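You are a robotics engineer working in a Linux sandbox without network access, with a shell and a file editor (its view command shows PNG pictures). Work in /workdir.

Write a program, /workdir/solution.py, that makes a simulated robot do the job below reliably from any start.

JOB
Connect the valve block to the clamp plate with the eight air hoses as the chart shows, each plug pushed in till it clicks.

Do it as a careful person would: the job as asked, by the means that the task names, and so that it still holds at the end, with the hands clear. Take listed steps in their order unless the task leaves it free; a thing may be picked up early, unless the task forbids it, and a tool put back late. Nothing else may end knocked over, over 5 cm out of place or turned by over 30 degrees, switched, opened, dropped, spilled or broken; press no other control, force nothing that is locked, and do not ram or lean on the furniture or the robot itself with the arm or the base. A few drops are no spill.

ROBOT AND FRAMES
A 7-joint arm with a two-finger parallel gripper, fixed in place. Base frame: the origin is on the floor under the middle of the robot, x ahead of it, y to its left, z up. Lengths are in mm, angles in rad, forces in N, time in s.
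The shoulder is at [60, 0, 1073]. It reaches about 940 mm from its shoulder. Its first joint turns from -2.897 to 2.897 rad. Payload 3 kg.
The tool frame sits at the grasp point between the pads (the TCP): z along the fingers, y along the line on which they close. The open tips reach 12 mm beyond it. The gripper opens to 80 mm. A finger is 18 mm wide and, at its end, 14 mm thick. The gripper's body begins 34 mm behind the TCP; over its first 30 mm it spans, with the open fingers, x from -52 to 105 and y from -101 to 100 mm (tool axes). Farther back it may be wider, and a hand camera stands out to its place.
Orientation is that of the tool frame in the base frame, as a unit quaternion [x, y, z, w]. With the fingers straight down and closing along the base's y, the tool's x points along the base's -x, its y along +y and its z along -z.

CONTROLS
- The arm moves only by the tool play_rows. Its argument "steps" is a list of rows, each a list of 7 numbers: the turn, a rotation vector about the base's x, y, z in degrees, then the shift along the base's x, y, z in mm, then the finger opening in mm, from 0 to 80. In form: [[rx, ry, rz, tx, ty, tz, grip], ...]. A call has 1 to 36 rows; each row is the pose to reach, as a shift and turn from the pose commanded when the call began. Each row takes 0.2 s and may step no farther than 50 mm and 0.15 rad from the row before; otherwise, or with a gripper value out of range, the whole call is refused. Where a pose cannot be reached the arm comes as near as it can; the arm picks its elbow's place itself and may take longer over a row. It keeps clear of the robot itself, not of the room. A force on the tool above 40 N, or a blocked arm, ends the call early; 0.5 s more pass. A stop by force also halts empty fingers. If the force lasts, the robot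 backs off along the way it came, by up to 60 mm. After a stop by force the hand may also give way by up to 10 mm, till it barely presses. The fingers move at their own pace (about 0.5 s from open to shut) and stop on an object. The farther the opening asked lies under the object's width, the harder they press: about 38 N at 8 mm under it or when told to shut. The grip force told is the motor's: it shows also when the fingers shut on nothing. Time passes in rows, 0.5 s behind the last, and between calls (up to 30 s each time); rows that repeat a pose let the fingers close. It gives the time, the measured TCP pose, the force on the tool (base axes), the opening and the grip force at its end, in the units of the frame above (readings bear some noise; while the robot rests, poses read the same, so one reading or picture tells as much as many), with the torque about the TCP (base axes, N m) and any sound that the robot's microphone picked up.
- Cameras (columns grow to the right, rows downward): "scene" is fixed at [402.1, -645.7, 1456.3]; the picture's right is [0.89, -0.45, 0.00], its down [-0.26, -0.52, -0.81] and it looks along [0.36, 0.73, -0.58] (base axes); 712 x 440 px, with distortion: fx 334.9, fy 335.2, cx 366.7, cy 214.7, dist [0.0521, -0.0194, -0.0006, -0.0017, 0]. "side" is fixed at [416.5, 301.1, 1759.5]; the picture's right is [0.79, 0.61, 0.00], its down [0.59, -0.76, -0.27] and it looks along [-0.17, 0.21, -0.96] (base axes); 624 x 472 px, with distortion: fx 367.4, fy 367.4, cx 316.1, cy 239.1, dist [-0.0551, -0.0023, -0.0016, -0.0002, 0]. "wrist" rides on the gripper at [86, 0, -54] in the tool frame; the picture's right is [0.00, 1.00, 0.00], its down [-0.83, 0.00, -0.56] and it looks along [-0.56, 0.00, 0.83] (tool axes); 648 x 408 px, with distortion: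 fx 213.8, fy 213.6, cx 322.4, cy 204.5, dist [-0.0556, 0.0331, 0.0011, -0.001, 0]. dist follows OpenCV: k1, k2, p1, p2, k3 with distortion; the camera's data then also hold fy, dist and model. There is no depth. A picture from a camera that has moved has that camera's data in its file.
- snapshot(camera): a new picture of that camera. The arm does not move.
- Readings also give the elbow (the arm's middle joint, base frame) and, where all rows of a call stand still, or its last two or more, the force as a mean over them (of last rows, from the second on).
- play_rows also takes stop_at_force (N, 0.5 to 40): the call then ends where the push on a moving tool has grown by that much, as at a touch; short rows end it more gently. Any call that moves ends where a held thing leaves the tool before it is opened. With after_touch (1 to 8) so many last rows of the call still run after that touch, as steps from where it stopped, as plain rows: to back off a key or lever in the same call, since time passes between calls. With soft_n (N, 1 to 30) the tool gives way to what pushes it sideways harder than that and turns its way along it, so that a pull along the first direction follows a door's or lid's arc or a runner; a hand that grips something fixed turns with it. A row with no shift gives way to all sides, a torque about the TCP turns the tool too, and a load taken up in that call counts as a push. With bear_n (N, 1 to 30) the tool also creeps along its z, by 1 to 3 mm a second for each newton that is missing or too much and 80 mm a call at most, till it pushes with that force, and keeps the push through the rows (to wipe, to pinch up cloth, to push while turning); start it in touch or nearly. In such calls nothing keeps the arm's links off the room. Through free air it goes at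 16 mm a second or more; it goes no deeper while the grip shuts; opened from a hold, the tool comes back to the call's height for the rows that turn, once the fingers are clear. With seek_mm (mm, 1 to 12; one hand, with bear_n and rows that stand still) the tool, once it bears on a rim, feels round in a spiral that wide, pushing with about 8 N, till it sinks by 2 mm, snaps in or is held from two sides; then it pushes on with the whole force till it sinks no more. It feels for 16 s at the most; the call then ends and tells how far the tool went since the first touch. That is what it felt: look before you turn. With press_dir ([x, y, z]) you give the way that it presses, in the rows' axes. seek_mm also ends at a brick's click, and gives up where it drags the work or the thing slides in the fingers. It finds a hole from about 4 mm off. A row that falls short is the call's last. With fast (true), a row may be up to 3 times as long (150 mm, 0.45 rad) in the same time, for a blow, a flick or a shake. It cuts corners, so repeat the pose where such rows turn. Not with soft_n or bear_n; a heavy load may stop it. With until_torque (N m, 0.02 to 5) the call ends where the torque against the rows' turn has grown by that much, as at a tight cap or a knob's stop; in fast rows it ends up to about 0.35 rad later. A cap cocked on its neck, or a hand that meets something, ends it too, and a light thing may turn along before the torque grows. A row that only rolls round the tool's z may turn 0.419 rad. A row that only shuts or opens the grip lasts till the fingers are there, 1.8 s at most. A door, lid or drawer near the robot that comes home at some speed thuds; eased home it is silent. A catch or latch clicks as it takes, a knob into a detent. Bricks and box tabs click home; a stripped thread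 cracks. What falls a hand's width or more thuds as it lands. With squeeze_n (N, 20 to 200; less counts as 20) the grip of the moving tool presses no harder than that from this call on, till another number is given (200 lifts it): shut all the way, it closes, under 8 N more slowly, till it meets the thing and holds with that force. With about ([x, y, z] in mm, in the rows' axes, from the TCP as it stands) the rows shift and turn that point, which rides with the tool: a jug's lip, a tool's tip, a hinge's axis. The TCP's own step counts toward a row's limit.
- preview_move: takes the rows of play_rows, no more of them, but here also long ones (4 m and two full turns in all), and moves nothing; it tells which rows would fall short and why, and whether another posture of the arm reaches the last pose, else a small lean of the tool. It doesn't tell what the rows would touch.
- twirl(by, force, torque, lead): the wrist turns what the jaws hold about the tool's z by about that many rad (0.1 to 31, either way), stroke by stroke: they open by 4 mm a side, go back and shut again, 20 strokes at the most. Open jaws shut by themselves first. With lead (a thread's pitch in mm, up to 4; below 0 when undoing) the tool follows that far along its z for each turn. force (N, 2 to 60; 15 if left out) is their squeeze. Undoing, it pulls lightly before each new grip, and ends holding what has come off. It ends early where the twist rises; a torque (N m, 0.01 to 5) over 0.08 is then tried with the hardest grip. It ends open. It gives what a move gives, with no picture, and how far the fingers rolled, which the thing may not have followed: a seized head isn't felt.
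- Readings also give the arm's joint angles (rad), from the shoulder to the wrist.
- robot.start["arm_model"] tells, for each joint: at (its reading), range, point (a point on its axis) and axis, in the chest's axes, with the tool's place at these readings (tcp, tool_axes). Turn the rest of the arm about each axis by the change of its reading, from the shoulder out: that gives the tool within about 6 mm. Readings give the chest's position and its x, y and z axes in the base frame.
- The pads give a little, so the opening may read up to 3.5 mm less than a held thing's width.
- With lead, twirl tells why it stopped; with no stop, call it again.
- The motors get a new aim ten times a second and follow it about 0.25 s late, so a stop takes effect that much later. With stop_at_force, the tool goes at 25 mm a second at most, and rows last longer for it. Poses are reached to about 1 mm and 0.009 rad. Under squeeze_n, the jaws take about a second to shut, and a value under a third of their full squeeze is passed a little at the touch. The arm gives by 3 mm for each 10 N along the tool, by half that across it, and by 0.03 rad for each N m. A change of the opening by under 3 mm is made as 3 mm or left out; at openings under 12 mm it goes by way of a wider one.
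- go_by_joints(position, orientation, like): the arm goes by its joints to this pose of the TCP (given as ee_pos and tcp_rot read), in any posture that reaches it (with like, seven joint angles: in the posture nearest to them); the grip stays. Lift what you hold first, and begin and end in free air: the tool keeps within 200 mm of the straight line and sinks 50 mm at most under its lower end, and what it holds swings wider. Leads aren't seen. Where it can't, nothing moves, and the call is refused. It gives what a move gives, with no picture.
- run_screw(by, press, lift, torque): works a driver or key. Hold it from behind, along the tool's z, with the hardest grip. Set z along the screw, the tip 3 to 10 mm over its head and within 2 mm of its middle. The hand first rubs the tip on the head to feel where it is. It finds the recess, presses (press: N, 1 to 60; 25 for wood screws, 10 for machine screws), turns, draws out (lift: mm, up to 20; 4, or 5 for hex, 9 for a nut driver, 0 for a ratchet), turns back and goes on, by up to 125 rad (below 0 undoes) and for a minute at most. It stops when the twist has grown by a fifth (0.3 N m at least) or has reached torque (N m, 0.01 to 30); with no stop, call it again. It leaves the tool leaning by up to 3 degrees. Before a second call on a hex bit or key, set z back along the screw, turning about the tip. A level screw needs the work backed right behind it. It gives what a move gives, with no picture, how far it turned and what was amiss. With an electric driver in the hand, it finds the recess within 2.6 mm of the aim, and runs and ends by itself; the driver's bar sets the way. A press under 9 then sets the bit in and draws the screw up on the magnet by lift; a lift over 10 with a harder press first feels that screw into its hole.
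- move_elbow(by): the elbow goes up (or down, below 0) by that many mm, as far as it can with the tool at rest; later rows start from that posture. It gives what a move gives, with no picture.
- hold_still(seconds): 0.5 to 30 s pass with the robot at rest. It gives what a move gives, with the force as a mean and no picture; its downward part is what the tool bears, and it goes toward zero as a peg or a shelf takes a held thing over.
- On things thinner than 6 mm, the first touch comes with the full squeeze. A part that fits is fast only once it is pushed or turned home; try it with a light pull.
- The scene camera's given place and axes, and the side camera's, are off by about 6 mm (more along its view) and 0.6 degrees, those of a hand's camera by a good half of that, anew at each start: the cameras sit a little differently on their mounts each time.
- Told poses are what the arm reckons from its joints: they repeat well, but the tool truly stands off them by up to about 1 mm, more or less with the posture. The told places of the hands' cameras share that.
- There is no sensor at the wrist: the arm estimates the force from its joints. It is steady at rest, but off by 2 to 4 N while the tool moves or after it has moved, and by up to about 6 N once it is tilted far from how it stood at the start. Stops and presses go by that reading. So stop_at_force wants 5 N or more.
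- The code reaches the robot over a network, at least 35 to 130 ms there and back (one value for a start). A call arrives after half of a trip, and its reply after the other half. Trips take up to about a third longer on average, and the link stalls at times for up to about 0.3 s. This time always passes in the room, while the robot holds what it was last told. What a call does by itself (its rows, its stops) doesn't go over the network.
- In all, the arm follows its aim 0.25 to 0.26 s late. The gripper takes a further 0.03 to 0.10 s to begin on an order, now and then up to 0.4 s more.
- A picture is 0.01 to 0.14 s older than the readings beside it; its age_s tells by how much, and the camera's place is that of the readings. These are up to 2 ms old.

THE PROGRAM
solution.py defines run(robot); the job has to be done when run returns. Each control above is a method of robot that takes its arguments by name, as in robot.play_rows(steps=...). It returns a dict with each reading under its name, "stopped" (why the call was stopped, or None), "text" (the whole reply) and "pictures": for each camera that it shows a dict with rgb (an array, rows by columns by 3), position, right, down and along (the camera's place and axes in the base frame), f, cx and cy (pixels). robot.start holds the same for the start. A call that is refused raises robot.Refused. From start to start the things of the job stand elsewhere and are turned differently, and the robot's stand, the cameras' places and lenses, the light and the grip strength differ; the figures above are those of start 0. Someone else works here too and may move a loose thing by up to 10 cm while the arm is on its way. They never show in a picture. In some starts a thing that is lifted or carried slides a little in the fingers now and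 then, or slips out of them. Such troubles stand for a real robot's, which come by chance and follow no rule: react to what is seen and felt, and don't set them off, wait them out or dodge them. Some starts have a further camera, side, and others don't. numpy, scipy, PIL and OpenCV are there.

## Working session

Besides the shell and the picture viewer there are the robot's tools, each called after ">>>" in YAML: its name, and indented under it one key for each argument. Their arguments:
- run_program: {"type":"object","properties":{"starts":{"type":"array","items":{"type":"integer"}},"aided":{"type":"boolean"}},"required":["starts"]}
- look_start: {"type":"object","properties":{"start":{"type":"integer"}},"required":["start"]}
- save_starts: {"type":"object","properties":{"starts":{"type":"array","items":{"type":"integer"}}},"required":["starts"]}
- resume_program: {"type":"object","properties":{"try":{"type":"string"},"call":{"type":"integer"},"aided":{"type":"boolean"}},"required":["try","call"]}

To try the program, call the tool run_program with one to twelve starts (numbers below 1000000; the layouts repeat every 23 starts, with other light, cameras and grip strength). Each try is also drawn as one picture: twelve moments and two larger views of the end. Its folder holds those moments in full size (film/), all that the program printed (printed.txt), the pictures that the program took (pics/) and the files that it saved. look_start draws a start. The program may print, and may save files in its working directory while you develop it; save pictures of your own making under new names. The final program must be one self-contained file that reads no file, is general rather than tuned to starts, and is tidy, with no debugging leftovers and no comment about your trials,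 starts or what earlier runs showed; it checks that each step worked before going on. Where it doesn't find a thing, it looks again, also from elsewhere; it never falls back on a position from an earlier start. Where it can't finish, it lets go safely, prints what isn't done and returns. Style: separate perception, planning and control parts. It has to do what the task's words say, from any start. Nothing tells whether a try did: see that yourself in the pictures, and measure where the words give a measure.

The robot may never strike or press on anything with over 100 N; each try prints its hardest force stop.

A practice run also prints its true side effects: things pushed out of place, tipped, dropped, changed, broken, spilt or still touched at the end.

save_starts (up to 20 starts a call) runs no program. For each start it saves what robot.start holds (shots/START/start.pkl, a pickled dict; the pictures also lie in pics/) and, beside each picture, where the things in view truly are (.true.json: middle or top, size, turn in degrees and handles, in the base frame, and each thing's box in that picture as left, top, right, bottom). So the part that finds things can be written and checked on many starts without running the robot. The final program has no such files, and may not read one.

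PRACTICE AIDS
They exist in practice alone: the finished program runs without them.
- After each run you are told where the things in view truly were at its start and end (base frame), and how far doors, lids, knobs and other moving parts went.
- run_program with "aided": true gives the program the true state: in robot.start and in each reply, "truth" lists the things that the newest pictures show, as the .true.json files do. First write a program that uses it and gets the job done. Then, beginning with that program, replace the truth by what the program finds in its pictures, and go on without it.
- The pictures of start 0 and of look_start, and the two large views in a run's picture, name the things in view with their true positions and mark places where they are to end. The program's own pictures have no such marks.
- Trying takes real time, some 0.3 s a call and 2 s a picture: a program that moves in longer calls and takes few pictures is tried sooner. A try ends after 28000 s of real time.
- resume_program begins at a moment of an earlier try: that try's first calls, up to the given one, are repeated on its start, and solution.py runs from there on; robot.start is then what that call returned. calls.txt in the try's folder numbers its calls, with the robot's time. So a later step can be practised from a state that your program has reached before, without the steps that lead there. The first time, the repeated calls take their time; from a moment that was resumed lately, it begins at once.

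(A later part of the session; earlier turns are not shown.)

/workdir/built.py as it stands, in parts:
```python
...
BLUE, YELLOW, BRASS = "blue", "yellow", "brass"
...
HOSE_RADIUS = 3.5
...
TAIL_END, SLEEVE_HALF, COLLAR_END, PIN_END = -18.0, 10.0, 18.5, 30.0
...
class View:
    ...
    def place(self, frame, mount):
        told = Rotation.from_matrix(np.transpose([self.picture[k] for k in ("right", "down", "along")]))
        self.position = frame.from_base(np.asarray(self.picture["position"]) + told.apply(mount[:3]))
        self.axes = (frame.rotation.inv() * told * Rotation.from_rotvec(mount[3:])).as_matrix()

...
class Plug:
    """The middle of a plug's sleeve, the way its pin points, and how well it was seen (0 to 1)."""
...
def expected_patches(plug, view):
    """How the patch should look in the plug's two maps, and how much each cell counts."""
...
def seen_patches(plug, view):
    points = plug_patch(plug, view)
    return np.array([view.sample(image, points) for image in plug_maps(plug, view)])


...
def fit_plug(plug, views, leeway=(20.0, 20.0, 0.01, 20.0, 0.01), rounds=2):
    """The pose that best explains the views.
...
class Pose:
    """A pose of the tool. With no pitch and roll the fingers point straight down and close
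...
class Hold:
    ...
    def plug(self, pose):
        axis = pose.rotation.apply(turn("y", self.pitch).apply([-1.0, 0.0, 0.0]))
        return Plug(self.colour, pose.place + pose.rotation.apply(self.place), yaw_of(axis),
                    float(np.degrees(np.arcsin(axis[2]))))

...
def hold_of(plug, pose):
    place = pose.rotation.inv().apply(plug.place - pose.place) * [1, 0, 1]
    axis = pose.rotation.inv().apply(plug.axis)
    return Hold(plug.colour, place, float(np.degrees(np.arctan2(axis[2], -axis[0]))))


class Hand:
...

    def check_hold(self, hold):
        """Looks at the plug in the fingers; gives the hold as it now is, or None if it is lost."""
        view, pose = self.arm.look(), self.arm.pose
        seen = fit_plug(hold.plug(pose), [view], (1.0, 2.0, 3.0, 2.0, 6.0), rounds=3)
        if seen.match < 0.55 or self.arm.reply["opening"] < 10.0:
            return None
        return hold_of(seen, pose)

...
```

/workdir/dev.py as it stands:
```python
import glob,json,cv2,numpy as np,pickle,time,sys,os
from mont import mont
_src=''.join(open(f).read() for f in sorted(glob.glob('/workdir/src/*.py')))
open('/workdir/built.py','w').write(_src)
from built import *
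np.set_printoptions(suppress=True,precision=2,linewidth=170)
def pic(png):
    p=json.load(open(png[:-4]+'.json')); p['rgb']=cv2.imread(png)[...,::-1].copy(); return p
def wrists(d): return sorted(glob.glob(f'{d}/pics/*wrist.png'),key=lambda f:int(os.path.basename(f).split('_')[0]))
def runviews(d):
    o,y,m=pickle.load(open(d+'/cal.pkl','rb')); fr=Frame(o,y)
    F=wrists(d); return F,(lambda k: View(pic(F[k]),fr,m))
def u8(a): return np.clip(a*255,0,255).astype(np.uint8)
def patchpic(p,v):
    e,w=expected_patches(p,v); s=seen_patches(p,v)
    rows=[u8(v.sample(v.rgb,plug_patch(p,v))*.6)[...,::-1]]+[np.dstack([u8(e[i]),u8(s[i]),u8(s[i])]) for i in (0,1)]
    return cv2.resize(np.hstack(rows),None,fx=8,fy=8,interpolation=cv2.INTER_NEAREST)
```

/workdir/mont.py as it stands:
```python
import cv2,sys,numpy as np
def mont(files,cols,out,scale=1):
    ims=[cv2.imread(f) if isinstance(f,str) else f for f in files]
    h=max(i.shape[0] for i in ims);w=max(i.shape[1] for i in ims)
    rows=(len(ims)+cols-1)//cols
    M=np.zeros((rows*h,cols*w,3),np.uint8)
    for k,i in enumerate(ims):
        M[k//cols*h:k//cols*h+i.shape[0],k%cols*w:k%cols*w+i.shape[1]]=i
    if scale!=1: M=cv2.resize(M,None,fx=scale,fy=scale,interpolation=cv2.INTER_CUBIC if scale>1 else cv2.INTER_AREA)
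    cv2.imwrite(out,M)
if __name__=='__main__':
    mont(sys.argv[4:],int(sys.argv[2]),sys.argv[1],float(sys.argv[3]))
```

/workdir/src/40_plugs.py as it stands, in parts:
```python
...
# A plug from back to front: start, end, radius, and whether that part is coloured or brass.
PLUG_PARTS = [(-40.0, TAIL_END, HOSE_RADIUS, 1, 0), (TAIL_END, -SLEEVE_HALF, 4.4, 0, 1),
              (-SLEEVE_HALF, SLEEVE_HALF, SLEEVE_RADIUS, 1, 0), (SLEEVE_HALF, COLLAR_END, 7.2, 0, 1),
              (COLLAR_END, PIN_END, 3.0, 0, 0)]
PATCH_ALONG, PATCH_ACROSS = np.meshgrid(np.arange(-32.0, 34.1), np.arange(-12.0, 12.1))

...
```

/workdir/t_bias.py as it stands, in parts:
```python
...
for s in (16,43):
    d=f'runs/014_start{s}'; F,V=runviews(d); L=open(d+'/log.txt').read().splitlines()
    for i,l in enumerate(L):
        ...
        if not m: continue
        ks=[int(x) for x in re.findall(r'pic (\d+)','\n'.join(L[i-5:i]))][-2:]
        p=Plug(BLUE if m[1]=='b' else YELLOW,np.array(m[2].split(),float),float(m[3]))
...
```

View /workdir/v/a.png

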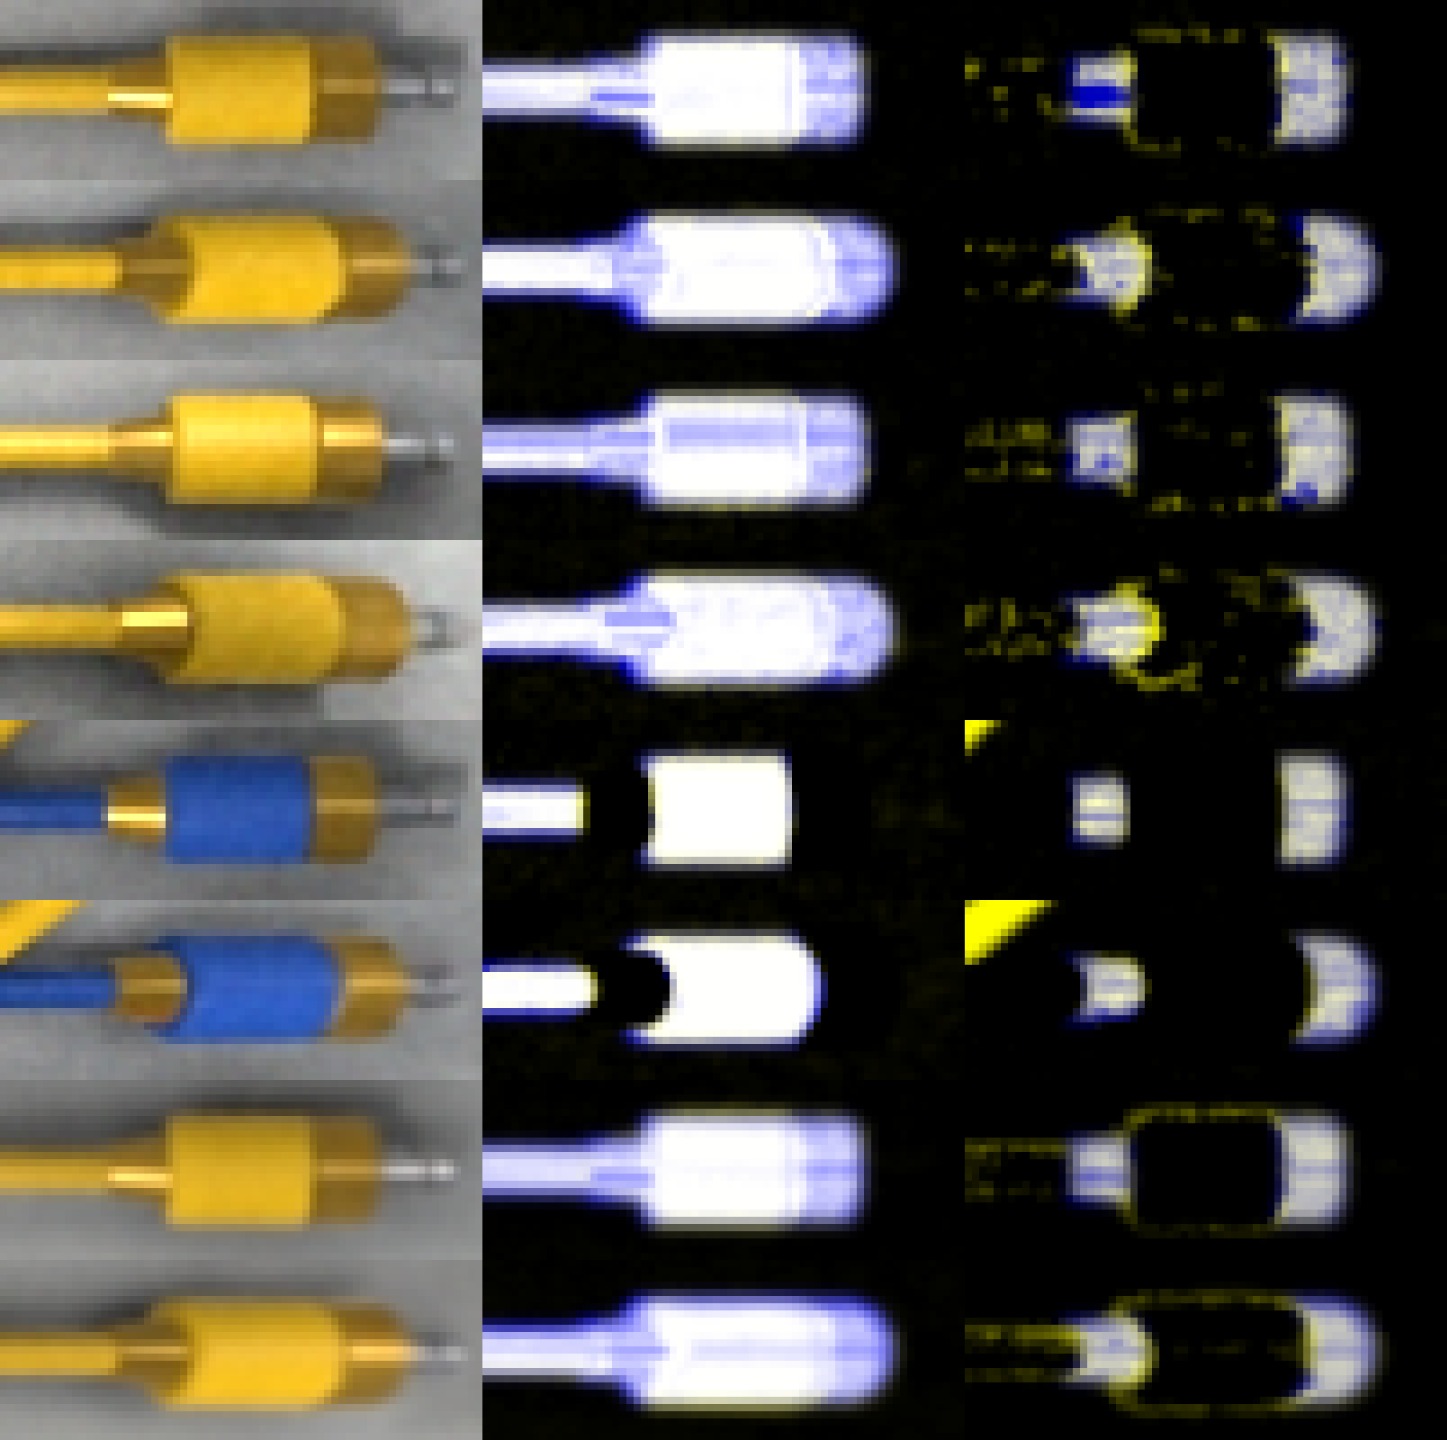

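```bash
cd /workdir && cat > t_model.py <<'EOF'
from dev import *
import built,re
from scipy.optimize import least_squares
D=[]
for s in (16,43,0,29):
    d=f'runs/014_start{s}'; F,V=runviews(d); L=open(d+'/log.txt').read().splitlines()
    for i,l in enumerate(L):
        m=re.match(r'\s+< examine \[<(\w) \[(.*?)\] y(\S+) p(\S+) m([\d.]+)',l)
        if not m or float(m[5])<.88: continue
        ks=[int(x) for x in re.findall(r'pic (\d+)','\n'.join(L[i-5:i]))][-2:]
        p=Plug(BLUE if m[1]=='b' else YELLOW,np.array(m[2].split(),float),float(m[3]))
        if p.place[2]>10: continue
        p.place[2]=7.5; D.append([p,[V(k) for k in ks]])
def parts(x):
    t0,tr,sr,s0,s1,cr,c1,cf,rr,R=x
    return [(-40.0,t0,3.5,1,0),(t0,-14,tr,0,1),(-14,-10,tr+.9,0,1),(-10,-10+s0,sr,1,0),(-10+s0,s1,R,1,0),(s1,c1-cf,cr,0,1),(c1-cf,c1,rr,0,1),(c1,30,3.0,0,0)]
x=np.array([-18,4.0,6.6,1,9.5,7.1,18.3,1.3,5.8,7.5])
def report():
    for c in (BLUE,YELLOW):
        r=[fit_plug(p,vs,(10,10,8,10,20),3) for p,vs in D if p.colour==c]
        print(c,np.array([q.pitch for q in r]).round(1),'z',np.mean([q.place[2] for q in r]).round(2),np.std([q.place[2] for q in r]).round(2),np.mean([q.match for q in r]).round(3))
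for it in range(3):
    built.PLUG_PARTS=parts(x)
    for e in D: e[0]=fit_plug(e[0],e[1],(10,10,5,10,.01))
    seen=[[seen_patches(p,v) for v in vs] for p,vs in D]
    def f(y):
        built.PLUG_PARTS=parts(y); o=[]
        for (p,vs),ss in zip(D,seen):
            for v,s in zip(vs,ss):
                e,w=expected_patches(p,v); o.append((np.array([1,.8])[:,None,None]*W[id(v)]*(e-s)).ravel())
        return np.r_[np.concatenate(o),(y-x)*.5]
    W={id(v):expected_patches(p,v)[1] for p,vs in D for v in vs}
    x=least_squares(f,x,diff_step=.02,loss='soft_l1',f_scale=.3,max_nfev=6).x; print(x)
built.PLUG_PARTS=parts(x); report()
EOF
time python3 t_model.py
```

```text
[-17.96   3.49   6.23   1.52   9.5    6.76  17.86   0.91   6.34   7.49]
[-17.99   3.41   6.21   1.57   9.46   6.87  17.87   4.     6.3    7.46]
[-18.02   3.39   6.14   1.49   9.43   6.91  17.86   4.4    6.26   7.45]
blue [ 0.7  0.2 -0.6  0.1  0.4 -0.4 -0.3] z 8.26 0.39 0.965
yellow [-0.5  0.1 -0.2  0.6  0.2 -0.2  0.1 -0.3  0.3  0.1 -0.3 -0.5 -0. ] z 7.92 0.42 0.931
real	0m9.184s
user	0m11.334s
sys	0m0.379s
```

```bash
cd /workdir && python3 - <<'EOF'
import re
s=open('src/40_plugs.py').read()
a=s.index('PLUG_PARTS = [');b=s.index('PATCH_ALONG, PATCH')
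s=s[:a]+'''PLUG_PARTS = [(-40.0, TAIL_END, HOSE_RADIUS, 1, 0), (TAIL_END, -14.0, 3.4, 0, 1), (-14.0, -SLEEVE_HALF, 4.3, 0, 1),
              (-SLEEVE_HALF, -8.5, 6.15, 1, 0), (-8.5, 9.45, 7.45, 1, 0), (9.45, 13.5, 6.9, 0, 1),
              (13.5, 17.9, 6.3, 0, 1), (17.9, PIN_END, 3.0, 0, 0)]
'''+s[b:]
open('src/40_plugs.py','w').write(s)
EOF
cat > t_hold.py <<'EOF'
from dev import *
import re
def poseof(l):
    m=re.search(r'\(\[(.*?)\] y(\S+) p(\S+) r([^)]+)\)',l); return Pose(np.array(m[1].split(),float),float(m[2]),float(m[3]),float(m[4]))
ims=[]
for s in (16,43,0,29):
    d=f'runs/014_start{s}'; F,V=runviews(d); L=open(d+'/log.txt').read().splitlines()
    for i,l in enumerate(L):
        m=re.match(r'\s+< examine \[<(\w) \[(.*?)\] y(\S+) p(\S+) m([\d.]+)',l)
        if m:
            ks=[int(x) for x in re.findall(r'pic (\d+)','\n'.join(L[i-5:i]))][-2:]
            p=Plug(BLUE if m[1]=='b' else YELLOW,np.array(m[2].split(),float),float(m[3])); p=fit_plug(p,[V(k) for k in ks],(10,10,8,10,20),3); H=None
        if re.match(r'\s+#\d+ \d+s',l): pose=poseof(l)
        if 'check_hold' in l:
            k=int(re.findall(r'pic (\d+)',L[i-1])[0]); v=V(k); first=H is None
            if first: H=hold_of(p,pose); print(f'{s} {p.colour[0]} z{p.place[2]:.1f} p{p.pitch:.1f} true',H.place[[0,2]].round(1),round(H.pitch,1),end=' | ')
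            g=replace(H,place=H.place+[2,0,-1],pitch=H.pitch+3)
            q=fit_plug(g.plug(pose),[v],(8,2,5,2,15),4); h=hold_of(q,pose)
            print((h.place-H.place)[[0,2]].round(1),round(h.pitch-H.pitch,1),round(q.match,2),end=' | ' if first else '\n')
            if not first and len(ims)<6: ims.append(patchpic(q,v))
mont(ims,1,'v/a.png',.7)
EOF
python3 t_hold.py
```

```text
16 y z7.7 p-0.6 true [-0.1  7.5] -4.6 | [-0.3  0.1] -2.3 0.89 | [-3.1  0.4] -2.6 0.88
16 y z8.1 p0.1 true [-4.3  7.3] -5.6 | [-1.5  1.1] -2.5 0.77 | [-0.3  0.5] -1.2 0.87
16 y z9.2 p-1.3 true [4. 7.] -4.6 | [ 1.  -0.3] -0.4 0.86 | [0.8 0.1] -0.6 0.89
16 b z7.5 p0.7 true [0.  5.8] -0.5 | [ 1.4 -1. ] 0.9 0.82 | [-2.3  0. ] -0.6 0.94
43 y z7.4 p-0.1 true [3.9 7.6] -5.3 | [ 2.  -2.1] 0.2 0.91 | [-0.4 -0.6] -1.0 0.9
43 b z8.7 p0.3 true [-0.1  5.8] -0.4 | [-0.  -0.2] -0.4 0.95 | [0.5 0.3] -0.6 0.95
43 b z8.0 p-0.5 true [-0.1  4.7] 0.6 | [ 1.  -0.6] -1.3 0.93 | [ 0.7 -1.1] -1.0 0.93
43 y z8.3 p-0.3 true [-0.3  6.1] -6.5 | [ 0.6 -0.8] -0.4 0.88 | [ 0.9 -0.5] -3.2 0.92
43 y z7.7 p0.3 true [-0.6  5.5] -0.4 | [ 1.7 -0.6] 5.9 0.83 | 0 y z7.9 p-0.0 true [0.1 5.7] 0.2 | [ 1.5 -0.7] 3.0 0.83 | [ 0.6 -0.5] -0.9 0.81
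0 y z8.3 p-0.8 true [0.4 7.3] -6.6 | [-0.3  0.6] -2.4 0.87 | [-1.3  1. ] -2.4 0.87
0 b z8.5 p-0.4 true [-0.8  4.2] 0.6 | [ 1.  -0.2] -1.0 0.91 | [-2.6  1.5] -2.2 0.93
29 y z8.1 p-0.8 true [-0.4  5.4] 0.8 | [ 0.7 -0.2] -1.1 0.85 | [-0.9  0.1] -3.0 0.89
29 y z7.5 p0.0 true [-7.2  7.8] -5.6 | [-1.   0.4] -3.9 0.82 | [-0.5  0.7] -1.6 0.9
```

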